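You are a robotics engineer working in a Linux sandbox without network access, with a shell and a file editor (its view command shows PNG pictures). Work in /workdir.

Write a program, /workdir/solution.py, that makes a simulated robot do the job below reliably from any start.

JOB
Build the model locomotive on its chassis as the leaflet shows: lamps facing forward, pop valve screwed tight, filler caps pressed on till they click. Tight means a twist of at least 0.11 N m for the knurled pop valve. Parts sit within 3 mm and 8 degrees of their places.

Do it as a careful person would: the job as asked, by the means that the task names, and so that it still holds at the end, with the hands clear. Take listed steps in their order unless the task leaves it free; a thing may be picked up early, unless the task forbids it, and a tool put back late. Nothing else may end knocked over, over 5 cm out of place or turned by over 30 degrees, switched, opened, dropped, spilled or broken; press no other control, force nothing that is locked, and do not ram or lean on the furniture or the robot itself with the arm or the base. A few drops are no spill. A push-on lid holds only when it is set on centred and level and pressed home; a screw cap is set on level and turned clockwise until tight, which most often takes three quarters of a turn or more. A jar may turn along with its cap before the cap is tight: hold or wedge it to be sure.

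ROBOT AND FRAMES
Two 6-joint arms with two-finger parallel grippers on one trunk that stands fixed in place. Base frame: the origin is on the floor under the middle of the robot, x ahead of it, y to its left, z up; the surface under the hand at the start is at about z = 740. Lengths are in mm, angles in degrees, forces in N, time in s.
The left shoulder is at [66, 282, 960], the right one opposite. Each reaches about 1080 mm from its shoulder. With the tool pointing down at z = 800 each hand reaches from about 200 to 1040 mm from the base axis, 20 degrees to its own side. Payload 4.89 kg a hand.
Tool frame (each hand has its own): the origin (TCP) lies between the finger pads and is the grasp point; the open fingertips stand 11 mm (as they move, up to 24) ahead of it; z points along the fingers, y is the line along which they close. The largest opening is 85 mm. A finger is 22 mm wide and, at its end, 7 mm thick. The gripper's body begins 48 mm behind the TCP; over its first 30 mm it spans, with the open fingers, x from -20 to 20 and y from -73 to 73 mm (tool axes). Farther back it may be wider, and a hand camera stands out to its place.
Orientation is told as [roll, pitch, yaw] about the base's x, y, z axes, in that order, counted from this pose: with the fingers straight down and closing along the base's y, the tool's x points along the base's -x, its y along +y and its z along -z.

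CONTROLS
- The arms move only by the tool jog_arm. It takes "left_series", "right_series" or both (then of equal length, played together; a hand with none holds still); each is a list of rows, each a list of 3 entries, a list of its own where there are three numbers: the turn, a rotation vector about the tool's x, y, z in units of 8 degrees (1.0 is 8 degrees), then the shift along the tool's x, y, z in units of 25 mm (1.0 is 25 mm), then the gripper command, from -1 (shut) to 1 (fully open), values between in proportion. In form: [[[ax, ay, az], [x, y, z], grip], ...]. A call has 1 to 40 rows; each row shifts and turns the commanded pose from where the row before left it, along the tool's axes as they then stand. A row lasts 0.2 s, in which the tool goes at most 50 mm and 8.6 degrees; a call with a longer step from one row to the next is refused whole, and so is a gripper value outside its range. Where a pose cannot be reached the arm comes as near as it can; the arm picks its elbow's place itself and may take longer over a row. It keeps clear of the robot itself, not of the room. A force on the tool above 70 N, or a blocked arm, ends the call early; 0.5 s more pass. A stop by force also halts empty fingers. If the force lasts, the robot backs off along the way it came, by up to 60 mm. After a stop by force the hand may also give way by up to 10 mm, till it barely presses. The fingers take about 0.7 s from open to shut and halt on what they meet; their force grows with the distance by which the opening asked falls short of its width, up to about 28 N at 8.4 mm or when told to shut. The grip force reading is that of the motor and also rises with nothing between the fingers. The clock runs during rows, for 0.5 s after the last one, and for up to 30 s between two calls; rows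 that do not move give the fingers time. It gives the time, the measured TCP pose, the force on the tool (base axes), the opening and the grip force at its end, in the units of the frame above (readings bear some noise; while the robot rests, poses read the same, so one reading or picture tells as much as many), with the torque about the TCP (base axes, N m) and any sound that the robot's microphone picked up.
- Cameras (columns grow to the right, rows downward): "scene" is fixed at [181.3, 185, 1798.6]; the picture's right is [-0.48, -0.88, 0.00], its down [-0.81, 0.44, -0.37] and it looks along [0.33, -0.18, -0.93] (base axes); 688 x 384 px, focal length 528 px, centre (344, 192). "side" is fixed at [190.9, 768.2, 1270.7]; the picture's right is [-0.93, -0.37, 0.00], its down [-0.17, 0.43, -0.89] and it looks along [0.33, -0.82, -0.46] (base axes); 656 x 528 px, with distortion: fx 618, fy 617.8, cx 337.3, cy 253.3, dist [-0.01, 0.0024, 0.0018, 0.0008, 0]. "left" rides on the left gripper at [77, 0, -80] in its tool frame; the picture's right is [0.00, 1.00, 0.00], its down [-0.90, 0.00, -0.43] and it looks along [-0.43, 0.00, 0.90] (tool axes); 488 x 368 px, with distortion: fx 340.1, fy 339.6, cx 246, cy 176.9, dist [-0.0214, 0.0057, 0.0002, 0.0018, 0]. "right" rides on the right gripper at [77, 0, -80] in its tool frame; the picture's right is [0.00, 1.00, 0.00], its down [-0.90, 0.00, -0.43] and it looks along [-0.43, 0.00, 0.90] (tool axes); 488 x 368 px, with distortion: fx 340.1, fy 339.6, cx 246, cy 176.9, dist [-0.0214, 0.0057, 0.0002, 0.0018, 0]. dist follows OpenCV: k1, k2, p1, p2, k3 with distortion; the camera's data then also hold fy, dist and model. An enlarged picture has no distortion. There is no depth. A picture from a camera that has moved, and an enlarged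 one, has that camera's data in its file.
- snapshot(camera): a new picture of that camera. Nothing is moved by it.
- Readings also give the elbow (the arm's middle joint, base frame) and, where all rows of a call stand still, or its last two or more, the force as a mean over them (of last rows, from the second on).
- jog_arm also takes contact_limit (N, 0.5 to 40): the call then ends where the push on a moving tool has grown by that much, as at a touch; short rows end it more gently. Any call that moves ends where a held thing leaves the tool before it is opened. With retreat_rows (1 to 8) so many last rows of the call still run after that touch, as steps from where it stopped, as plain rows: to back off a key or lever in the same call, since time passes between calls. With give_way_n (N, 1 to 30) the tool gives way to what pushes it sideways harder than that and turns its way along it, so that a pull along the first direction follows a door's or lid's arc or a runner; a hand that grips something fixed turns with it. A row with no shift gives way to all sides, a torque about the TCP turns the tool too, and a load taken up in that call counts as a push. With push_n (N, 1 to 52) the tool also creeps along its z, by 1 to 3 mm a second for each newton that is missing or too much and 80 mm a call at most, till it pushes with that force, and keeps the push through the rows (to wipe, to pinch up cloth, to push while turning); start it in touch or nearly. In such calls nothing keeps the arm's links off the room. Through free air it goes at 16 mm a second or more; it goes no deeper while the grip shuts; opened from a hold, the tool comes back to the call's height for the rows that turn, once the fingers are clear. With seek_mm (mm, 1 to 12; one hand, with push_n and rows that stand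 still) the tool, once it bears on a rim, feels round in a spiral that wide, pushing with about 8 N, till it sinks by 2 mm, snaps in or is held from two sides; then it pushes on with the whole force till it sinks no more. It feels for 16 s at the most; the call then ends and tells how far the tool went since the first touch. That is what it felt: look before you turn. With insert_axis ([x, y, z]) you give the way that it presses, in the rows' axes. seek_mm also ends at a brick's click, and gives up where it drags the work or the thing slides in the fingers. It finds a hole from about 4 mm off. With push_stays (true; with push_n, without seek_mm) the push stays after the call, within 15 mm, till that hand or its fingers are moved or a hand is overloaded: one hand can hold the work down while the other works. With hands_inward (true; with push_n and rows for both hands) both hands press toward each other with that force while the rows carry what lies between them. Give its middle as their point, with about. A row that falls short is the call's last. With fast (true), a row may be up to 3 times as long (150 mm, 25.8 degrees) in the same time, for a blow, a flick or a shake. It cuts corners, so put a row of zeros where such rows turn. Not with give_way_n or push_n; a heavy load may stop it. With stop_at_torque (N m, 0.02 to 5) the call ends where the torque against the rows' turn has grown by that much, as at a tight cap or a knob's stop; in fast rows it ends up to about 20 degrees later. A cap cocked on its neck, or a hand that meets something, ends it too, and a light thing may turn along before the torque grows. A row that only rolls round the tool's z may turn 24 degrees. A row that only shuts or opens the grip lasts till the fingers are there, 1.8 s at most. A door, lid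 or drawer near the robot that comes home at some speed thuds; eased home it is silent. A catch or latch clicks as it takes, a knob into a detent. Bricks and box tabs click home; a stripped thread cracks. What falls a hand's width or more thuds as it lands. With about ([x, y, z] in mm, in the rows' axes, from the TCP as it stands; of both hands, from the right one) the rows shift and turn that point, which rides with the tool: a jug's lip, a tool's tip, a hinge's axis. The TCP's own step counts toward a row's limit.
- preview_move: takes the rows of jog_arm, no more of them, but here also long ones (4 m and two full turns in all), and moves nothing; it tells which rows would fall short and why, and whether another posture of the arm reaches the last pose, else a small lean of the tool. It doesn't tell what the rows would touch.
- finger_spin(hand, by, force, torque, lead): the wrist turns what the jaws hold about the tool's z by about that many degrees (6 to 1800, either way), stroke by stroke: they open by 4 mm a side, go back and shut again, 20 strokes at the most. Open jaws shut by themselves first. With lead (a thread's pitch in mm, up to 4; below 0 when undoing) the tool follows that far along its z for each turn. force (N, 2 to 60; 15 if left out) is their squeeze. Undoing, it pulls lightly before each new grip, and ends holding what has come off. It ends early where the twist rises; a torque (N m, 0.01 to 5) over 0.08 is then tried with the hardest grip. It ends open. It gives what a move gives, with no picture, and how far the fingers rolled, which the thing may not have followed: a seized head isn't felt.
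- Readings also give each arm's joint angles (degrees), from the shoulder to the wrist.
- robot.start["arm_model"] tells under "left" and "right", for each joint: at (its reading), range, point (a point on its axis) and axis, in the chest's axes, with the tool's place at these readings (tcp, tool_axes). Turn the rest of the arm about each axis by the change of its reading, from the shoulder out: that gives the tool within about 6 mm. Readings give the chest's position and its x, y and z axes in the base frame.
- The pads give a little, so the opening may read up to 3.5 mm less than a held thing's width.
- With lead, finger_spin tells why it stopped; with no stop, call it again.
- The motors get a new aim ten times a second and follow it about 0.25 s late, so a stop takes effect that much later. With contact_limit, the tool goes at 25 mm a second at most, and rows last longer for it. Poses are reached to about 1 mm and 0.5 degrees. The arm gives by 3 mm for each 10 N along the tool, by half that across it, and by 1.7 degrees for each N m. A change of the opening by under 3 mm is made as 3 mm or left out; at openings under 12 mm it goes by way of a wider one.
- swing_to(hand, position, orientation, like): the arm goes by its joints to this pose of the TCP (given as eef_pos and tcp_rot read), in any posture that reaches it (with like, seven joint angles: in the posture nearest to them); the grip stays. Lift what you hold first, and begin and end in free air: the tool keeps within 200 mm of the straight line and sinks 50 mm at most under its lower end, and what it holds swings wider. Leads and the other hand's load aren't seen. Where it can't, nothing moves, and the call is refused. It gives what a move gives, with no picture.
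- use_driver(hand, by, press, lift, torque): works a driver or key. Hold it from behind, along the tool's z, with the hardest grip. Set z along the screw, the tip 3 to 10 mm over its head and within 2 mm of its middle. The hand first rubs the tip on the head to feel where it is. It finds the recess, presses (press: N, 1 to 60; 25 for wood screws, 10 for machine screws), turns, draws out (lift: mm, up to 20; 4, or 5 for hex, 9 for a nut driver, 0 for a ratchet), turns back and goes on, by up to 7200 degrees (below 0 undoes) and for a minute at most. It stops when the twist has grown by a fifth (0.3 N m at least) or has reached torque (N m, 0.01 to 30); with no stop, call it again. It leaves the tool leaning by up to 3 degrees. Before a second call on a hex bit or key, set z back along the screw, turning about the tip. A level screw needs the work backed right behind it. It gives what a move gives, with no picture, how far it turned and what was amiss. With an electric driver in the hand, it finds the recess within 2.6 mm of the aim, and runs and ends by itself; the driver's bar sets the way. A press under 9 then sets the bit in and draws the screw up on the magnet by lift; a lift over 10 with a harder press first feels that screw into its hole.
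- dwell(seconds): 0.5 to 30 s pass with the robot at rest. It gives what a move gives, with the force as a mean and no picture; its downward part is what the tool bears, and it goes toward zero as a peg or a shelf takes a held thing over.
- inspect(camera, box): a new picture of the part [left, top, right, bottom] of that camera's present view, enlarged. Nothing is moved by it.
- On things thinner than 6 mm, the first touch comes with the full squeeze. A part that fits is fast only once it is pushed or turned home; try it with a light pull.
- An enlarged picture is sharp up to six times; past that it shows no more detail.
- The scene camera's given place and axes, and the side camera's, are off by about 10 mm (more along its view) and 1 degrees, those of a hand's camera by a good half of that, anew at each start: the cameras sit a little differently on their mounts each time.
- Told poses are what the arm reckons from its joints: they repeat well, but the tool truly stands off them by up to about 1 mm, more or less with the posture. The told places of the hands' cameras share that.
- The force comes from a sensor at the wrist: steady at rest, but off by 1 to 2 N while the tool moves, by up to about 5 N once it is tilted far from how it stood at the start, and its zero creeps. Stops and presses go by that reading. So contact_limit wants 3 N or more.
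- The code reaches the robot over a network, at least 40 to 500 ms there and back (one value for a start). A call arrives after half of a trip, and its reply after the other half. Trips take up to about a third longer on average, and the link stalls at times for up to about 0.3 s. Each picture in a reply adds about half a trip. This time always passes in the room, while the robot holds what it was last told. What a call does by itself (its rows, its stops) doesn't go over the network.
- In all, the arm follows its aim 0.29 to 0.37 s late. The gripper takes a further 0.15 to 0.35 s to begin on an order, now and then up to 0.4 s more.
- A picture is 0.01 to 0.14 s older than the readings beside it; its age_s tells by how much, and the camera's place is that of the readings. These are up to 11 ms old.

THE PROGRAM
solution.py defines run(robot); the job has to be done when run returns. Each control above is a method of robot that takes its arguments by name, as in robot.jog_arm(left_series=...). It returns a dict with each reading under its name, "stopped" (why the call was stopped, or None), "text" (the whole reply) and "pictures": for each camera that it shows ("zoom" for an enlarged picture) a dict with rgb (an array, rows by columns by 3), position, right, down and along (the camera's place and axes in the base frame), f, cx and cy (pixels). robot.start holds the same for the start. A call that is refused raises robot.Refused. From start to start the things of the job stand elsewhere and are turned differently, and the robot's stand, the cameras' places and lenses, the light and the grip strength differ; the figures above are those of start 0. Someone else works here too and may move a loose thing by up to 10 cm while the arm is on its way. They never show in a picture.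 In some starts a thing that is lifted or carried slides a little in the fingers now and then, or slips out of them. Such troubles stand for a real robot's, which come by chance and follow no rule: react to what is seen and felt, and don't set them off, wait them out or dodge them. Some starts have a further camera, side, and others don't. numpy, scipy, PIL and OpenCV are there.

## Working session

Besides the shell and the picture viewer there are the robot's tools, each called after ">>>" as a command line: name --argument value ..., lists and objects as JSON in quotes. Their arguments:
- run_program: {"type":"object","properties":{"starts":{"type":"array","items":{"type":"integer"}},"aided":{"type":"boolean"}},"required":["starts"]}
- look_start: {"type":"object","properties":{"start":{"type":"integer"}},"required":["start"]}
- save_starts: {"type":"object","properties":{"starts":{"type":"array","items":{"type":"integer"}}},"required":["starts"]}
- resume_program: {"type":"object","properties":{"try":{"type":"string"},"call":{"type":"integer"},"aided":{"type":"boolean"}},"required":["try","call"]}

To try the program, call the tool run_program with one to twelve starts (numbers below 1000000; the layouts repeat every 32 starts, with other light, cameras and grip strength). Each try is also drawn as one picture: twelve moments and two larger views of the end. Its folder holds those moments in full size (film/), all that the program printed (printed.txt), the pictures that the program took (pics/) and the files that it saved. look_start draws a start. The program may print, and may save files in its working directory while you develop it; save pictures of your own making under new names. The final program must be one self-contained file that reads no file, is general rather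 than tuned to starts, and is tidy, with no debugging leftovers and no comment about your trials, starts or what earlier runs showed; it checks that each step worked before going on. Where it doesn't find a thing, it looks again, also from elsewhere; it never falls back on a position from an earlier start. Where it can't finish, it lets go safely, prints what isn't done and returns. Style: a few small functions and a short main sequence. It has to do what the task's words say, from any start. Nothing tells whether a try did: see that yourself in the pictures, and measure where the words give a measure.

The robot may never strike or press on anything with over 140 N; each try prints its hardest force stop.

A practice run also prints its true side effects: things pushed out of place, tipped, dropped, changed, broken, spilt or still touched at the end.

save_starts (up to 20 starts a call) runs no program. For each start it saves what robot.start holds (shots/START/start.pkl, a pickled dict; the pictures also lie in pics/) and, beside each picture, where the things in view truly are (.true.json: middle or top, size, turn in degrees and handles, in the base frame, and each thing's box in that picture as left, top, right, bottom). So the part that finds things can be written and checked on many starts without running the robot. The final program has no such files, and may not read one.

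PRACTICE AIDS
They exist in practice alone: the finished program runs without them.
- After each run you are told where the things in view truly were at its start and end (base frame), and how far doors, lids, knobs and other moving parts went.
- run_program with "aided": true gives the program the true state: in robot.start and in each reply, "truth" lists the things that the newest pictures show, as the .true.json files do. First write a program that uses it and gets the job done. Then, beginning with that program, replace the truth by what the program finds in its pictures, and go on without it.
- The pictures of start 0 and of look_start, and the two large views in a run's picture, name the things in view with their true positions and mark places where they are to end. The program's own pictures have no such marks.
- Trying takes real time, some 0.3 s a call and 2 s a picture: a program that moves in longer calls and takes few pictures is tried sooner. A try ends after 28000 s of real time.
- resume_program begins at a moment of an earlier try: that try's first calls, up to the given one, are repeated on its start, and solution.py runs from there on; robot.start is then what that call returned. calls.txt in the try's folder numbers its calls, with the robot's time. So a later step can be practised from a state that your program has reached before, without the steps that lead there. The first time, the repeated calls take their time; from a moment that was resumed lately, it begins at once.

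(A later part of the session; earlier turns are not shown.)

```bash
cd /workdir && cat src/40_kinematics.py src/50_hand.py src/60_moving.py
```

```text
# ---------------------------------------------------------------- the robot's body
# The left arm is the mirror image of the right one.

SHOULDER = at(60, -420, 960)
UPPER_ARM, FOREARM, SIDESTEP, WRIST, HAND = 425.0, 392.0, 134.0, 100.0, 242.0
JOINT_RANGE = np.array([[-120, 120], [-45, 108], [14, 156], [-40, 250], [22, 158], [-168, 168]])
MIRROR = {"right": np.ones(3), "left": np.array([1.0, -1.0, 1.0])}
CAMERA_MOUNT = pose(at(76.87, 0, -80.07), turn(Y, -25.455) @ turn(Z, 90))
OPEN = 85.0


def joints_for(side, tools):
    """Joint angles for a stack of tool poses, and by how many degrees they keep within their ranges."""
    x, z, position = (tools[..., :3, k] * MIRROR[side] for k in (0, 2, 3))
    wrist = position - HAND * z - SHOULDER
    span = np.maximum(np.hypot(wrist[..., 0], wrist[..., 1]), SIDESTEP)
    swing = np.arctan2(wrist[..., 1], wrist[..., 0]) - np.arcsin(SIDESTEP / span)
    ahead = np.stack([np.cos(swing), np.sin(swing), 0 * swing], -1)
    across = np.cross(Z, ahead)
    link = unit(np.cross(z, across))
    out, up = np.sum((wrist - WRIST * link) * ahead, -1), (wrist - WRIST * link)[..., 2]
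    elbow = np.arccos(np.clip((out ** 2 + up ** 2 - UPPER_ARM ** 2 - FOREARM ** 2) / (2 * UPPER_ARM * FOREARM), -1, 1))
    lift = np.arctan2(out, up) - np.arctan2(FOREARM * np.sin(elbow), UPPER_ARM + FOREARM * np.cos(elbow))
    pitch = np.arctan2(link[..., 2], np.sum(link * ahead, -1))
    bend = np.arccos(np.clip(np.sum(z * across, -1), -1, 1))
    roll = np.arctan2(-np.sum(x * np.cross(z, link), -1), -np.sum(x * link, -1))
    joints = np.degrees(np.stack([swing, lift, elbow, lift + elbow + pitch, bend, roll], -1))
    return joints, np.minimum(joints - JOINT_RANGE[:, 0], JOINT_RANGE[:, 1] - joints).min(-1)


def arm_at(side, joints):
    """The tool's pose at these joint angles, and balls (centre, radius) that fill the arm from its foot on."""
    swing, lift, elbow, wrist, bend, roll = np.radians(joints)
    ahead = at(np.cos(swing), np.sin(swing))
    across = np.cross(Z, ahead)
    upper, fore, link = (np.sin(a) * ahead + np.cos(a) * Z
                         for a in (lift, lift + elbow, lift + elbow - wrist + np.pi / 2))
    z = np.sin(bend) * np.cross(across, link) + np.cos(bend) * across
    x = -np.cos(roll) * link - np.sin(roll) * np.cross(z, link)
    end = SHOULDER + UPPER_ARM * upper + FOREARM * fore
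    cuff = end + SIDESTEP * across + WRIST * link
    balls = [(SHOULDER + way * Z, 65) for way in (-120, -60, 0, 30)]
    balls += [(SHOULDER + 138 * across + way * upper, 62) for way in np.linspace(0, UPPER_ARM, 8)]
    balls += [(end + 7 * across - way * fore, 50) for way in np.linspace(FOREARM, 0, 9)]
    balls += [(end - 15 * across, 48), (end + 70 * across, 45), (cuff - (WRIST + 15) * link, 48), (cuff - 55 * link, 45)]
    balls += [(cuff + way * z, 45) for way in (-20, 20, 60, 100)]
    x, z, position = (v * MIRROR[side] for v in (x, z, cuff + HAND * z))
    return (pose(position, np.c_[x, np.cross(z, x), z]),
            np.array([np.r_[centre * MIRROR[side], radius] for centre, radius in balls]))


def tip_reach(opening):
    """How far the fingertips stand ahead of the tool's origin."""
    return np.sqrt(57.15 ** 2 - (opening / 2 - 5.7) ** 2) - 33.0


def finger_boxes(opening):
    """Pads, their backs and the knuckles as spans along the tool's axes."""
    inner, tip = opening / 2, tip_reach(opening)
    one = [((-11, 11), (inner, inner + 7.5), (tip - 37.5, tip)),
           ((-8, 8), (inner + 7.5, inner + 14.5), (tip - 37.5, tip - 6.5)),
           ((-15, 15), (inner + 2, inner + 20), (tip - 43, tip - 37.5)),
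           ((-19.5, 19.5), (inner, inner + 36), (tip - 60, tip - 43))]
    return one + [(x, (-y[1], -y[0]), z) for x, y, z in one]


def hand_boxes(opening):
    elbows = max(69, opening / 2 + 36)
    return finger_boxes(opening) + [
        ((-19.5, 19.5), (-opening / 2 - 48, opening / 2 + 48) if opening < 42 else (-elbows, elbows), (-56, -50)),
        ((-20, 20), (-elbows, elbows), (-98, -56)), ((-38, 38), (-38, 38), (-160, -98)),
        ((-54, -29), (-19, 19), (-122, -84)), ((64, 90), (-16, 16), (-117, -84)), ((38, 100), (-16, 16), (-125, -100))]


@lru_cache(maxsize=None)
def finger_shape(opening):
    return Shape([piece for spans in finger_boxes(opening) for piece in box(MOTLEY, *spans)])


@lru_cache(maxsize=None)
def hand_balls(opening):
    """Points on the hand's surface, each with the extra room that it wants round it."""
    found = []
    for k, spans in enumerate(hand_boxes(opening)):
        step, extra = (3.0, 0.0) if k in (0, 1, 4, 5) else (9.0, 3.0)
        points = grid(*[np.linspace(a, b, int((b - a) / step) + 2) for a, b in spans])
        outer = np.any(np.isclose(points[:, :, None], np.array(spans)), axis=(1, 2))
        found.append(np.c_[points[outer], np.full(outer.sum(), extra)])
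    return np.vstack(found)
class Setback(Exception):
    """Something did not go as planned."""


class Hand:
    """One arm with its gripper and camera."""

    def __init__(self, robot, side):
        self.robot, self.side = robot, side
        self.lens = robot.start["pictures"][side]
        self.lens_error, self.zoom_error, self.bias = pose(), 1.0, O      # found by calibrate()
        self.cast = None                                        # the mat's shade in this camera
        self.skews = []                                         # told places of the camera less those of the tool
        self.load = None                                        # the held part and its pose in the tool's frame
        self.width = 0.0                                        # the opening at which it was gripped
        self.clicked = False
        self.note(robot.start)
        self.asked = min(self.opening, OPEN)

    def note(self, reply):
        rotation = Rotation.from_euler("xyz", reply[f"{self.side}_tcp_rot"], degrees=True).as_matrix() @ DOWN
        self.reading = pose(reply[f"{self.side}_eef_pos"], rotation)
        self.pose = shifted(self.reading, self.bias + np.mean(self.skews or [O], axis=0))
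        self.opening, self.force = reply[f"{self.side}_opening"], np.array(reply[f"{self.side}_contact_force"])
        self.clicked |= "snap" in str(reply.get("heard"))
        if self.load:
            self.load[0].pose = self.pose @ self.load[1]
        return reply

    @property
    def holds(self):
        return self.load is not None and self.opening > self.width - 5

    def holding_at(self, place):
        """The tool's pose that brings the held part to this place."""
        return place @ inverse(self.load[1])

    @property
    def mount(self):
        return CAMERA_MOUNT @ self.lens_error

    @property
    def joints(self):
        return joints_for(self.side, self.pose)[0]

    def rows(self, tools):
        steps = [inverse(a) @ b for a, b in zip([self.pose, *tools], tools)]
        grip = float(np.clip(2 * self.asked / OPEN - 1, -1, 1))
        return [[(turn_vector(step) / 8).tolist(), (step[:3, 3] / 25).tolist(), grip] for step in steps]

    def reaches(self, tools):
        return "fall short" not in self.robot.preview_move(**{f"{self.side}_series": self.rows(tools)})["text"]

    def play(self, tools, **options):
        """Leads the tool through the poses, one row each; returns the last reply."""
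        rows = self.rows(tools)
        for first in range(0, len(rows), 40):
            reply = self.note(self.robot.jog_arm(**{f"{self.side}_series": rows[first:first + 40]}, **options))
            if self.load and not self.holds:
                raise Setback(f"the {self.load[0].shape.name} has left the fingers")
            if reply["stopped"]:
                break
        return reply

    def slide(self, target, step=10.0, **options):
        """Goes straight to a pose nearby; tells whether nothing stopped it."""
        return not self.play(between(self.pose, target, step), **options)["stopped"]

    def set_fingers(self, opening):
        self.asked = opening
        self.play([self.pose])

    def push(self, direction, force, rows=5, **options):
        """Presses along a direction given in the base frame."""
        axis = (self.pose[:3, :3].T @ direction).tolist()
        return self.play([self.pose] * rows, push_n=force, insert_axis=axis, **options)

    def view(self, points=None):
        """A picture from the hand's camera, enlarged round the points."""
        size = np.array(self.lens["rgb"].shape[1::-1])
        if points is None:
            return self.view_of(0 * size, size)
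        pixels = View(self.lens, self.pose @ self.mount).project(points)
        half = size / 2 * np.clip(((np.ptp(pixels, axis=0) + 24) / size).max(), 1 / 5, 1)
        middle = np.clip((pixels.min(0) + pixels.max(0)) / 2, half, size - half)
        return self.view_of(middle - half, middle + half)

    def quarters(self):
        half = np.array(self.lens["rgb"].shape[1::-1]) / 2
        return [self.view_of(corner, corner + half) for corner in half * grid((0, 1), (0, 1))]

    def view_of(self, low, high):
        picture = self.robot.inspect(camera=self.side, box=np.r_[low, high].round().astype(int).tolist())["pictures"]["zoom"]
        told = told_pose(picture)
        self.skews.append(told[:3, 3] - apply(self.reading, CAMERA_MOUNT[:3, 3]))
        self.pose = shifted(told, self.bias) @ inverse(CAMERA_MOUNT)
        picture = {**picture, "f": picture["f"] * self.zoom_error}
        return View(picture, self.pose @ self.mount, [Thing(finger_shape(round(self.opening)), self.pose)])


def told_pose(picture):
    u, _, vt = np.linalg.svd(np.c_[picture["right"], picture["down"], picture["along"]])
    return pose(picture["position"], u @ vt)


def between(start, end, step, degrees=6.0):
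    """Evenly spaced poses that lead from one pose to another."""
    shift, rotation = end[:3, 3] - start[:3, 3], turn_vector(end @ inverse(start))
    count = int(max(np.linalg.norm(shift) / step, np.linalg.norm(rotation) / degrees)) + 1
    return [nudged(start, np.r_[shift, rotation] * k / count, start[:3, 3]) for k in range(1, count + 1)]
# ---------------------------------------------------------------- moving among things

SURROUNDINGS = surroundings()
TRUNK = Thing(Shape(box(MOTLEY, (-200, 190), (-560, 560), (0, 800))), pose())


class Bench:
    """All that is known of the workplace."""

    def __init__(self, robot):
        self.robot = robot
        self.hands = [Hand(robot, side) for side in ("right", "left")]
        self.steps = leaflet_steps()
        self.frame = self.chassis = None            # where the chassis stood at first, and the chassis now
        self.fixed = [TRUNK]
        self.loose, self.lost, self.built = [], [], {}
        self.fastened = set()                       # the steps whose part has clicked or come tight
        self.rng = np.random.default_rng(0)

    def settle(self, frame):
        self.frame, self.chassis = frame, Thing(CHASSIS, frame)
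        self.fixed = [self.chassis, TRUNK, *[Thing(thing.shape, frame @ thing.pose) for thing in SURROUNDINGS]]

    def move_chassis(self, T):
        motion = T @ inverse(self.chassis.pose)
        for thing in (self.chassis, *self.built.values()):
            thing.pose = motion @ thing.pose

    def seat(self, step):
        return self.chassis.pose @ step.place

    def missing(self, kind):
        """How many parts of this kind are neither built in nor known to lie somewhere."""
        return (sum(step.kind is kind for step in self.steps)
                - sum(part.shape is kind for part in (*self.loose, *self.built.values())))

    def lose(self, part):
        self.loose.remove(part)
        self.lost.append(part)

    def things(self, *without):
        return [thing for thing in (*self.loose, *self.built.values(), *self.fixed) if thing not in without]

    def floor(self, points):
        """The height of the mat or the table under the points."""
        local = apply(inverse(self.frame), points)
        (left, right), (near, far) = MAT_SPANS
        on_mat = (left < local[..., 0]) & (local[..., 0] < right) & (near < local[..., 1]) & (local[..., 1] < far)
        return self.frame[2, 3] + np.where(on_mat, MAT_TOP, TABLE_TOP)


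def gaps(T, balls, things, plenty=12.0):
    """How far each of the balls (centre, radius), given in the frame T, is from the nearest of the things."""
    middle, half = (balls[:, :3].max(0) + balls[:, :3].min(0)) / 2, np.ptp(balls[:, :3], axis=0) / 2 + balls[:, 3].max()
    back, least = inverse(T), np.full(len(balls), plenty)
    for thing in things:
        shape, relative = thing.shape, back @ thing.pose
        offset, spread = apply(relative, shape.centre) - middle, np.abs(relative[:3, :3])
        if max(np.max(np.abs(offset) - half - spread @ shape.half),
               np.max(np.abs(offset @ relative[:3, :3]) - shape.half - half @ spread)) < plenty:
            local = (balls[:, :3] - relative[:3, 3]) @ relative[:3, :3]
            outside = np.abs(local - shape.centre) - shape.half
            near = np.maximum(np.maximum(outside[:, 0], outside[:, 1]), outside[:, 2]) - balls[:, 3] < least
            least[near] = np.minimum(least[near], shape.distance(local[near]) - balls[near, 3])
    return least


def room(T, balls, things, plenty=12.0):
    return gaps(T, balls, things, plenty).min()


@lru_cache(maxsize=None)
def balls_of(shape):
    cloud = np.vstack([shape.hull[::2], shape.cloud[::len(shape.cloud) // 500 + 1]])
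    return np.c_[cloud, np.zeros(len(cloud))]


def rest_pose(side):
    return pose(at(150, -850, 1100) * MIRROR[side], DOWN)


@lru_cache(maxsize=None)
def resting_neighbour(side):
    other, = set(MIRROR) - {side}
    return arm_at(other, joints_for(other, rest_pose(other))[0])[1]


def apart(balls, others):
    return (np.linalg.norm(balls[:, None, :3] - others[:, :3], axis=2) - balls[:, 3:] - others[:, 3]).min()


def hand_room(side, tool, opening, things, plenty=12.0, neighbour=None):
    """The room round the hand and its arm at this pose; below zero if the arm cannot take it."""
    joints, margin = joints_for(side, tool)
    balls = hand_balls(round(opening))
    least = room(tool, balls, things, plenty) if margin > -1 else -20.0
    if least < 0:
        return least
    arm, other = arm_at(side, joints)[1], resting_neighbour(side) if neighbour is None else neighbour
    hand = np.c_[apply(tool, balls[::25, :3]), balls[::25, 3]]
    return min(room(pose(), arm[12:] + [0, 0, 0, 8], things, least), apart(hand, arm[:12]) - 30,
               apart(np.vstack([arm, hand]), other) - 40)


def leg(side, start, end, step):
    """Poses along a straight line, turned as the joints would turn the tool by themselves."""
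    first, last = (joints_for(side, T)[0] for T in (start, end))
    count = int(max(np.linalg.norm(end[:3, 3] - start[:3, 3]) / step, np.abs(last - first).max() * 4 / step)) + 1
    tools = [start]
    for share in np.arange(1, count + 1) / count:
        turned_to = arm_at(side, first + share * (last - first))[0][:3, :3] if share < 1 else end[:3, :3]
        tools += between(tools[-1], pose(start[:3, 3] + share * (end[:3, 3] - start[:3, 3]), turned_to), step * 1.2, 8.0)
    return tools[1:]


def routes(hand, target):
    """Corner poses of ways to the target, the lowest first."""
    yield [target]
    start = hand.pose
    inside, outside = (pose(spot * MIRROR[hand.side], DOWN) for spot in (at(500, -150, 1080), at(470, -560, 1100)))
    for vias in ([], [outside], [inside]):
        for rise in (0, 15, 35, 60, 100, 150, 220):
            top = max(start[2, 3], target[2, 3]) + rise
            yield [shifted(start, (top - start[2, 3]) * Z), *vias, shifted(target, (top - target[2, 3]) * Z), target]
        for way in (40, 90, 150):
            yield [advanced(start, -way), *vias, advanced(target, -way), target]
            yield [shifted(advanced(start, -way), way * Z), *vias, shifted(advanced(target, -way), way * Z), target]


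def spare_room(bench, hand, tool):
    """The room round the hand and what it holds."""
    things = bench.things(hand.load and hand.load[0])
    other, = [arm_at(h.side, h.joints)[1] for h in bench.hands if h is not hand]
    least = hand_room(hand.side, tool, max(hand.asked, hand.opening), things, neighbour=other)
    return min(least, room(tool @ hand.load[1], balls_of(hand.load[0].shape), things)) if hand.load else least


def way_out(bench, hand, tool, direction, least):
    """The nearest pose along the direction at which the hand is in free air, or else the roomiest."""
    tools = [shifted(tool, way * direction) for way in np.arange(least, 120, 6)]
    return max(tools, key=lambda T: min(round(spare_room(bench, hand, T)), 9))


def find_route(bench, hand, target):
    """Legs of a way to the target that keeps clear of everything, or None."""
    ends = [(hand.pose, spare_room(bench, hand, hand.pose)), (target, max(spare_room(bench, hand, target), 2.0))]

    def clear(tool):
        wanted = [gap - 1 + 0.05 * np.linalg.norm((tool - T)[:3, 3]) for T, gap in ends]
        return spare_room(bench, hand, tool) >= min(10.0, *wanted)

    for corners in routes(hand, target):
        pairs = [(a, b) for a, b in zip([hand.pose, *corners], corners) if b is target or not np.allclose(a, b)]
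        tools = np.array([hand.pose] + [tool for a, b in pairs for tool in leg(hand.side, a, b, 12.0)])
        joints, margins = joints_for(hand.side, tools)
        smooth = np.abs(np.diff(joints, axis=0)).max(initial=0) < 20 and margins.min() >= min(0, margins[0] - 0.5)
        if (smooth and all(clear(tools[k]) for k in sorted(range(1, len(tools)), key=lambda k: k * 0.618 % 1))
                and hand.reaches(tools[::-(len(tools) // 40 + 1)][::-1])):
            return pairs
    return None


def follow(hand, route):
    tools = []
    for start, end in route:
        tools += leg(hand.side, start, end, 22.0 if hand.load else 36.0) + [end]
    stopped = hand.play(tools[:-1])["stopped"]
    if stopped or np.linalg.norm((hand.pose - tools[-1])[:3, 3]) > 12:
        raise Setback(stopped or "the arm fell short")


def travel(bench, hand, target):
    """Takes the hand to the target through free air."""
    route = find_route(bench, hand, target)
    if not route:
        raise Setback("no free way for the hand")
    follow(hand, route)


def is_parked(hand):
    return np.linalg.norm((hand.pose - rest_pose(hand.side))[:3, 3]) < 30


def park(bench, hand):
    if not is_parked(hand):
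        travel(bench, hand, rest_pose(hand.side))


def make_way_for(bench, hand):
    park(bench, *[other for other in bench.hands if other is not hand])
```

```bash
cd /workdir && cat src/70_looking.py src/72_finding.py src/80_gripping.py
```

```text
# ---------------------------------------------------------------- looking

PATCH = Shape(box(MAT, (-60, 60), (-50, 50), (0, 2)))
STATIONS = [(90, -150), (70, 90), (350, 110), (370, -140)]       # on the hand's half of the table
DECK_HEIGHT = 740 - TABLE_TOP


def viewpoints(hand, target, distances, leans):
    """Tool poses that aim the camera at the target, the directions that it is seen from, and the effort of each."""
    heading, lean, spin, distance = grid(range(0, 360, 30), leans, range(0, 360, 40), distances).T
    axes = Rotation.from_euler("ZYZ", np.c_[heading, 180 - lean, spin], degrees=True).as_matrix()
    tools = poses(target - distance[:, None] * axes[:, :, 2], axes) @ inverse(hand.mount)
    joints, margins = joints_for(hand.side, tools)
    tilts = angle_between(tools[:, :3, 2], -Z)
    effort = np.abs(joints - hand.joints).max(1) / 120 + (tilts / 60) ** 2 + (distance - min(distances)) / 150
    usable = (margins > 3) & (tilts < 65)
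    return tools[usable], -axes[usable, :, 2], effort[usable]


def aim(bench, hand, thing, views, distances, leans, face=None):
    """Goes to where the thing is in plain sight: from another side than in the earlier views, or facing a side of it."""
    tools, sides, cost = viewpoints(hand, thing.centre, distances, leans)
    points = apply(thing.pose, thing.shape.cloud[::len(thing.shape.cloud) // 40])
    others, things = bench.things(thing), bench.things()
    for side in np.unique(sides.round(3), axis=0):
        cost[sides @ side > 0.999] += 4 * hidden(thing.centre + distances[0] * side, points, others, 3.0).mean()
    for view in views:
        cost += 3 * np.clip(1 - angle_between(sides, view.eye - thing.centre) / 55, 0, 1)
    if face is not None:
        cost += angle_between(sides, face) / 15
    for tool in tools[np.argsort(cost)[:300]]:
        route = hand_room(hand.side, tool, OPEN, things) >= 12 and find_route(bench, hand, tool)
        if route:
            return follow(hand, route)
    raise Setback("no place to look from")


def next_view(bench, hand, thing, views, distances=(175, 220, 280), leans=(12, 30, 48), face=None):
    aim(bench, hand, thing, views, distances, leans, face)
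    return hand.view(apply(thing.pose, thing.shape.hull))


def overlook(bench, hand, spot, earlier=(), face=None):
    """Pictures of the surroundings of a spot on the table."""
    aim(bench, hand, Thing(PATCH, pose(spot)), earlier, (380, 440, 520), (8, 22, 36), face)
    return hand.quarters()


def call_up(bench, hand):
    """Gives the hand the room to itself and opens its fingers, which would block its camera's view."""
    make_way_for(bench, hand)
    if hand.asked < OPEN:
        hand.set_fingers(OPEN)
    return hand


def hand_for(bench, spot):
    """The hand that looks after this part of the table; near the middle, the one that is already at work."""
    x = apply(inverse(bench.frame), spot)[0]
    return call_up(bench, max(bench.hands, key=lambda hand: MIRROR[hand.side][1] * x - 280 * is_parked(hand)))


def chassis_in(view, guess):
    """The chassis's pose in a picture, and how well the picture bears it out."""
    fits = [fit_edges(CHASSIS, T, [view], reaches=(6, 6, 4, 2.5, 1.5, 1, 0.6, 0.5), prior=leeway(20, 5))
            for T in (guess, spot_chassis(view, guess[2, 3])[0]) if angle_between(T[:3, 0], guess[:3, 0]) < 20]
    return max(((T, edge_support(CHASSIS, T, [view])[0]) for T in fits), key=lambda fit: fit[1])


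def calibrate(bench, hand):
    """Finds how the hand's camera sits on its mount by looking at the chassis from several sides.

    Returns the chassis's pose as this hand sees it."""
    views, traced, guess = [], [], bench.chassis.pose
    for distances, leans in 2 * [((300,), (12,)), ((230,), (42,)), ((300,), (42,)), ((190,), (12, 30)),
                                 ((230,), (42,)), ((360,), (30,))]:
        aim(bench, hand, Thing(CHASSIS, guess), views, distances, leans)
        views.append(hand.view(apply(guess, CHASSIS.hull * 1.1)))
        T, support = chassis_in(views[-1], guess)
        LOG("  chassis", support, P6(inverse(guess) @ T))
        if support > 0.4:
            edges = visible_edges(CHASSIS, T, views[-1], [])
            guess = guess if traced else pose(T[:3, 3], aligning(T[:3, 2], Z) @ T[:3, :3])
            traced.append((views[-1], edges[:, :3], *trace_edges(views[-1], T, edges, 0.5)[:3]))
        if len(traced) == 6:
            break
    if len(traced) < 4:
        raise Setback("the chassis is not where it seemed to be")

    def chassis_at(x):
        return nudged(guess, np.r_[x[6:9], 0, 0, x[9]], guess[:3, 3])

    def misses(x):
        found = []
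        for view, points, steps, normals, trust in traced:
            undone = view.camera @ inverse(nudged(pose(), x[:6], O)) @ inverse(view.camera)
            pixels = view.middle + (view.project(apply(undone @ chassis_at(x), points)) - view.middle) * (1 + x[10] / 100)
            found.append(trust * np.sum((pixels - steps) * normals, 1))
        return np.concatenate(found)

    x = least_squares(misses, least_squares(misses, np.zeros(11), loss="soft_l1").x, loss="cauchy", f_scale=0.5).x
    hand.lens_error, hand.zoom_error = hand.lens_error @ nudged(pose(), x[:6], O), hand.zoom_error * (1 + x[10] / 100)
    hand.cast = Evidence(traced[0][0], bench.things()).cast
    LOG("calibration", hand.side, x.round(2), np.median(np.abs(misses(x))), P6(chassis_at(x)))
    return chassis_at(x)


def get_bearings(bench):
    """Finds the chassis, and the table with it, and tunes both hands to agree on where it is."""
    pictures, (right, left) = bench.robot.start["pictures"], bench.hands
    for _ in range(3):
        found = [spot_chassis(View(picture, told_pose(picture)), DECK_HEIGHT) for picture in pictures.values()]
        facing_robot = [(T, clarity) for T, clarity in found if T[:2, 1] @ T[:2, 3] > 0 and clarity > 0.5]
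        LOG("spotted", [(P6(T), round(c, 2)) for T, c in found])
        try:
            if facing_robot:
                bench.settle(max(facing_robot, key=lambda fit: fit[1])[0])
                bench.settle(calibrate(bench, call_up(bench, right)))
                left.bias = left.bias + (bench.frame - calibrate(bench, call_up(bench, left)))[:3, 3]
                return
        except Setback as setback:
            print(f"Looking again: {setback}.")
        for hand in bench.hands:
            park(bench, hand)
        pictures = {name: bench.robot.snapshot(camera=name)["pictures"][name] for name in pictures}
    raise Setback("the chassis was not found")
# ---------------------------------------------------------------- keeping track of the loose parts

LARGEST_FIRST = [BOILER, BUNKER, FRONT, ROOF, TANK, SMOKEBOX, DOOR, GAS, DOME, CHIMNEY, VALVE, BUFFER, LAMP, CAP]
IN_HOLDER = pose(at(228.5, -50.5, -44), turn(Y, 90))            # where the smokebox door is kept


@dataclass
class Sighting:
    part: Thing
    support: float          # the share of its edges that the pictures bear out
    match: float            # how well its colours agree, up to 1
    merit: float

    @property
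    def likely(self):
        return self.support > (0.45 if self.match > 0.1 else 0.55)


def sighting(bench, kind, T, evidence, others):
    """Fits a part to the pictures from a first guess and rates the result."""
    centre = apply(T, kind.centre)
    evidence = [e for e in evidence if e.view.shows(centre, -kind.radius * e.view.scale(centre))]
    views = [e.view for e in evidence]
    others = [other for other in others if other.distance(centre[None])[0] < kind.radius + 100]
    part = Thing(kind, fit_edges(kind, T, views, others))
    support, count = edge_support(kind, part.pose, views, others)
    gain, area, seen = exact_gain(part, evidence)
    match, spaces = gain / max(area, 1) / SURE, gaps(part.pose, balls_of(kind), others)
    astray = max(spaces.min(), -spaces[balls_of(kind)[:, 2] >= 0].min())       # afloat, or sunk into something
    belief = (0.1 + np.exp(-(max(astray - 1.5, 0) / 5) ** 2)) * (1.0 if part.pose[2, 2] > 0.9 else 0.85)
    return Sighting(part, support, match, max(match + 0.2, 0.05) * support ** 2 * belief * area * count ** 0.5 / seen ** 1.5)


def turned_round(part, evidence, floor, rng):
    """Other ways in which the part might lie at the same place: flipped about its middle, or at rest on any side."""
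    kind, foot = part.shape, at(*part.centre[:2], floor(part.centre))
    flips = part.pose @ pose(kind.centre) @ poses(O, Rotation.create_group("O").as_matrix()) @ pose(-kind.centre)
    groups = [flips, *[np.array([pose(foot, turn(Z, yaw)) @ rest for yaw in range(0, 360, 15)]) for rest in kind.rests]]
    gains = [quick_gains(kind, group, evidence) for group in groups]
    enough = 0.6 * max(each.max() for each in gains)
    return [*refined(kind, np.concatenate(groups), evidence, floor, rng, 3),
            *[T for group, each in zip(groups, gains) if each.max() > enough
              for T in distinct(kind, group[each > enough], each[each > enough], 5 if group is flips else 1, 0.5)]]


def locate(bench, kind, evidence, hints=(), without=None, search=True):
    """The best sighting of such a part at the hinted places or among what the pictures leave unexplained, or None."""
    others, rng = bench.things(without), np.random.default_rng(int(evidence[0].depths.sum()))
    hints = [*hints, *[bench.frame @ IN_HOLDER] * (kind is DOOR)]

    def best_of(places, *rivals):
        return max([*rivals, *[sighting(bench, kind, T, evidence, others) for T in places]], key=lambda s: s.merit)

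    colours = np.flatnonzero(np.bincount(kind.skin[:, 6].astype(int)) > 0.17 * len(kind.skin)) if search else []
    places = np.array([*hints, *[T for colour in colours for T in first_guesses(kind, colour, evidence, rng, 2500)]])
    if not len(places):
        return None
    best = best_of(hints[:1] if not search else [*hints, *refined(kind, places, evidence, bench.floor, rng, 3)])
    if search:
        best = best_of(turned_round(best.part, evidence, bench.floor, rng), best)
    if kind in (LAMP, SMOKEBOX):
        best = best_of([best.part.pose @ pose(O, turn(Z, yaw)) for yaw in (90, 180, 270)], best)
    for _ in range(5):
        if best.merit > 0 and best.support < 0.62:
            best = best_of([nudged(best.part.pose, rng.normal(size=6) * [3, 3, 1.5, 4, 4, 4], best.part.centre)], best)
    return best


def enter_parts(bench, kinds, evidence, hints=()):
    """Adds the missing parts that the pictures show to the loose ones, the clearest cases first."""
    for needed in (0.66, 0.0):
        for kind in kinds:
            while bench.missing(kind):
                found = locate(bench, kind, evidence, [part.pose for part in hints if part.shape is kind])
                LOG("  survey", needed, kind.name, *([found.support, found.match, P6(inverse(bench.frame) @ found.part.pose).round()] if found else []))
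                if not found or not found.likely or found.support < needed:
                    break
                bench.loose.append(found.part)
                for each in evidence:
                    each.add(found.part)


def survey(bench):
    """Looks over the whole table, never twice from the same places, and finds all loose parts anew."""
    evidence = []
    for hand in sorted(bench.hands, key=lambda hand: is_parked(hand)):
        for x, y in STATIONS + bench.rng.uniform(-1, 1, (len(STATIONS), 2)) * (50 if bench.loose else 0):
            spot = apply(bench.frame, at(MIRROR[hand.side][1] * x, y, MAT_TOP + 5))
            views = overlook(bench, call_up(bench, hand), spot, face=bench.frame[:3, :3] @ at(0, y / 500, 1))
            evidence += [Evidence(view, bench.things(*bench.loose), hand.cast) for view in views]
    earlier, bench.loose = bench.loose, []
    enter_parts(bench, LARGEST_FIRST, evidence, earlier)


def look_around(bench, part):
    """Searches for a lost part round the place where it was last known to be."""
    spot, evidence = at(*part.centre[:2], bench.floor(part.centre) + 5), []
    hand = hand_for(bench, spot)
    for _ in range(2):
        views = overlook(bench, hand, spot, [each.view for each in evidence[:1]])
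        evidence += [Evidence(view, bench.things(), hand.cast) for view in views]
    enter_parts(bench, [part.shape], evidence, [part])


def examine(bench, part, search=True):
    """Looks closely at a part from two sides or more and corrects its pose; tells whether it is there."""
    hand, kind, evidence = hand_for(bench, part.centre), part.shape, []
    while len(evidence) < 5:
        front = part.pose[:3, 0] if kind in (LAMP, SMOKEBOX) and part.pose[2, 0] > -0.5 else None
        view = next_view(bench, hand, part, [each.view for each in evidence], face=front if evidence else None)
        evidence.append(Evidence(view, bench.things(part), hand.cast))
        if len(evidence) == 1:
            continue
        found = locate(bench, kind, evidence, [part.pose], part, search)
        LOG("  examined", kind.name, hand.side, view.index, *([found.support, found.match, P6(inverse(part.pose) @ found.part.pose).round(1)] if found else []))
        if not found or not found.likely:
            if not found or found.support < 0.25 or len(evidence) > 2:
                return False
            continue
        part.pose = found.part.pose
        whole = [each.view for each in evidence if each.view.shows(apply(part.pose, kind.hull)).all()]
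        if len(whole) > 1 and (front is None or angle_between(front, part.pose[:3, 0]) < 30):
            return True
    return False


def find_part(bench, kind, near):
    """The nearest loose part of this kind, just examined."""
    for _ in range(5):
        while bench.lost:
            look_around(bench, bench.lost.pop())
        if bench.missing(kind):
            survey(bench)
        parts = [part for part in bench.loose if part.shape is kind]
        if parts:
            part = min(parts, key=lambda part: np.linalg.norm(part.centre - near))
            if examine(bench, part):
                return part
            bench.lose(part)
    raise Setback(f"no {kind.name} was found")
# ---------------------------------------------------------------- choosing grips

FINGER_GAP = 3.0            # room at each side of a part between the opened fingers


def pinch_grips(kind, axis, spans, axes):
    """Places of the tool for one pinch and one orientation, with a cost for how badly each holds."""
    low, high = np.array(spans, float).T
    width, middle = (high - low) @ axis, (high + low) / 2
    patch = grid(*[[middle[k]] if axis[k] else spaced(*spans[k], max(0.5, (high - low)[k] / 30)) for k in range(3)])
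    x, _, z = ((patch - middle) @ axes).T
    aside, tip = grid((x.max() + 7) * np.linspace(-1, 1, 9),
                      z.min() + np.array([2.5, 4, 5.5, 7, 9, 11, 13.5, 16, 19, 23, 28, 34])).T
    bites = np.minimum(10.5 - np.abs(x - aside[:, None]), tip[:, None] - z) * (tip[:, None] - z < 37)
    shares = (bites > 0.3) / np.maximum((bites > 0.3).sum(1, keepdims=True), 1)
    means = shares @ patch
    spreads = np.sqrt(np.maximum(shares @ np.sum(patch ** 2, 1) - np.sum(means ** 2, 1), 0))
    costs = (3 / (spreads + 1) + (4 + kind.weight) / (np.maximum(bites.max(1), 0) + 0.5) + np.abs(shares @ x - aside) / 20
             + np.linalg.norm((means - kind.balance)[:, :2], axis=1) * (1 + kind.weight) / 50)
    wide = (kind.cloud - middle) @ axes
    wide = wide[np.abs(wide[:, 1]) > width / 2 + 0.5]
    blocked = ((np.abs(wide[:, 0] - aside[:, None]) < 11) & (wide[:, 2] < tip[:, None])).any(1)
    good = (costs < 3.2) & ~blocked
    places = middle + np.c_[aside, 0 * tip, tip - tip_reach(width)][good] @ axes.T
    return poses(places, [axes] * len(places) or np.zeros((0, 3, 3))), np.full(len(places), width), costs[good]


@lru_cache(maxsize=None)
def grips_for(kind):
    """Tool poses in the part's frame, with their openings and costs."""
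    found = []
    for axis, *spans in kind.pinches:
        for angle, sign in grid(range(0, 360, 15), (1, -1) if len(kind.twins) == 1 else (1,)):
            z = turn(axis, angle) @ Z
            found.append(pinch_grips(kind, axis, spans, np.c_[np.cross(sign * axis, z), sign * axis, z]))
    return [np.concatenate(column) for column in zip(*found)]


@dataclass
class Plan:
    hand: Hand
    grip: np.ndarray        # the tool in the part's frame
    width: float
    start: np.ndarray       # the part where it is taken
    end: np.ndarray         # the part where it is let go
    way: np.ndarray         # the direction that it comes from to get there
    cost: float


def tightness(gap):
    return np.where(gap > 0.7, 1.6 / np.clip(gap, 0.7, 4) - 0.4, np.inf)


def first_costs(side, tools, widths, things):
    """Costs for leaning the tool, for nearing a joint's limit and for crowding the fingertips."""
    costs, tight = np.full((2, *tools.shape[:2]), np.inf)
    near = tools[..., 2, 2] < -0.35
    tools, widths = tools[near], np.broadcast_to(widths[:, None], near.shape)[near]
    margins = joints_for(side, tools)[1]
    beyond = np.maximum(tools[:, 1, 3] * MIRROR[side][1], 0)
    costs[near] = np.where(margins > 1.5, (angle_between(tools[:, :3, 2], -Z) / 55) ** 2
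                           + 1.5 / np.maximum(margins, 1.5) + beyond / 300, np.inf)
    least = np.full(len(tools), 4.0)
    for x, side_sign, out in grid((-11, 11), (-1, 1), (0, FINGER_GAP + 7.5)) if len(tools) else ():
        corners = (tools[:, :3, 3] + x * tools[:, :3, 0] + (side_sign * (widths / 2 + out))[:, None] * tools[:, :3, 1]
                   + tip_reach(widths)[:, None] * tools[:, :3, 2])
        least = np.minimum(least, gaps(pose(), np.c_[corners, 0 * widths], things, 4.0))
    tight[near] = tightness(least)
    return costs, tight


def crowding(side, tool, width, direction, things):
    """The cost for how little room the hand has while its fingers work at this pose, and on its way there."""
    least, opened = 4.0, min(width + 2 * FINGER_GAP, OPEN)
    for way, opening in ((0, opened), (0, width), (10, opened), (25, opened), (50, opened)):
        least = hand_room(side, shifted(tool, way * direction), opening, things, least)
        if least < 0.7:
            break
    return tightness(least)


def plan_grip(bench, hand, part, ends, way, coaxial):
    """The best grip that takes the part as it lies and lets it go at one of the end poses, or None."""
    kind, things = part.shape, bench.things(part)
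    grips, widths, holds = grips_for(kind)
    places = [level(part) @ kind.twins, np.array(ends)]
    tools = [place[None] @ grips[:, None] for place in places]
    costs, tight = zip(*[first_costs(hand.side, stack, widths, things) for stack in tools])
    checked, doubts = [np.zeros(cost.shape, bool) for cost in costs], [np.zeros(cost.shape) for cost in costs]
    best = [(cost + more).min(1) for cost, more in zip(costs, tight)]
    holds, fitting = holds.copy(), set()
    if coaxial:
        holds[(np.linalg.norm(grips[:, :2, 2:], axis=(1, 2)) > 0.01) | (widths < widths.max())] = np.inf
    for _ in range(800):
        g = np.argmin(holds + best[0] + best[1])
        picks = [(costs[k][g] + tight[k][g] + doubts[k][g]).argmin() for k in (0, 1)]
        unchecked = [k for k in (0, 1) if not checked[k][g, picks[k]]]
        if np.isinf(holds[g] + best[0][g] + best[1][g]):
            return None
        if g not in fitting:
            fitting.add(g)
            holds[g] += 0 if room(grips[g], hand_balls(round(widths[g]) + 2), [Thing(kind, pose())]) > 0.3 else np.inf
        elif not unchecked:
            return Plan(hand, grips[g], widths[g], places[0][picks[0]], places[1][picks[1]], way,
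                        holds[g] + best[0][g] + best[1][g])
        else:
            k = unchecked[0]
            pick, tool = picks[k], tools[k][g, picks[k]]
            found = crowding(hand.side, tool, widths[g], way if k else -tool[:3, 2], things)
            alike = np.abs(grips[:, :3, :3] - grips[g, :3, :3]).max((1, 2)) < 1e-6
            doubts[k][alike & ~checked[k][:, pick], pick] += 0.15 * min(found - tight[k][g, pick], 2.0)
            tight[k][g, pick], doubts[k][g, pick], checked[k][g, pick] = found, 0, True
            best[k][alike] = (costs[k][alike] + tight[k][alike] + doubts[k][alike]).min(1)
    return None


def level(part):
    """The part's pose; a round part's is rolled about its axis until its y is level."""
    if len(part.shape.twins) < ROUND:
        return part.pose
    z = part.pose[:3, 2]
    y = unit(np.cross(Z, z) + 1e-6 * Y)
    return pose(part.pose[:3, 3], np.c_[np.cross(y, z), y, z])


def best_plan(bench, part, ends, way, coaxial=False):
    plans = [plan_grip(bench, hand, part, ends, way, coaxial) for hand in bench.hands]
    return min(filter(None, plans), key=lambda plan: plan.cost + 0.3 * is_parked(plan.hand), default=None)


def free_spot(bench, part):
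    """A place on the mat with room all round, handy to the part and to the robot."""
    spots = apply(bench.frame, grid(range(-320, 321, 20), range(-150, 61, 15), [MAT_TOP]))
    standing = [thing for thing in bench.things(part) if apply(thing.pose, thing.shape.hull)[:, 2].max() > spots[0, 2] + 1]
    clear = np.min([gaps(pose(height * Z), np.c_[spots, np.zeros(len(spots))], standing, 200.0) for height in (5, 50)], 0)
    far = np.linalg.norm(spots - part.centre, axis=1) / 2 + np.abs(np.linalg.norm(spots[:, :2], axis=1) - 500)
    return spots[np.argmin(far / 300 - np.minimum(clear - part.shape.radius, 70) / 20)]


def plan_setting_down(bench, part, goal):
    """A move to a free spot that leaves the part as nearly turned like its goal as it can."""
    kind, spot = part.shape, free_spot(bench, part)

    def tilt(T):
        return angle_between(kind.twins[:, :3, :3] @ T[2, :3], goal[2, :3]).min()

    for rest in sorted(kind.rests, key=tilt):
        for drop in (0, 3, 6) if tilt(rest) < tilt(part.pose) - 45 else (0,) if tilt(rest) < tilt(part.pose) + 45 else ():
            ends = np.array([pose(spot + drop * Z, turn(Z, yaw)) @ rest for yaw in range(0, 360, 15)])
            plan = best_plan(bench, part, ends, Z)
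            if plan:
                return plan
    return None
```

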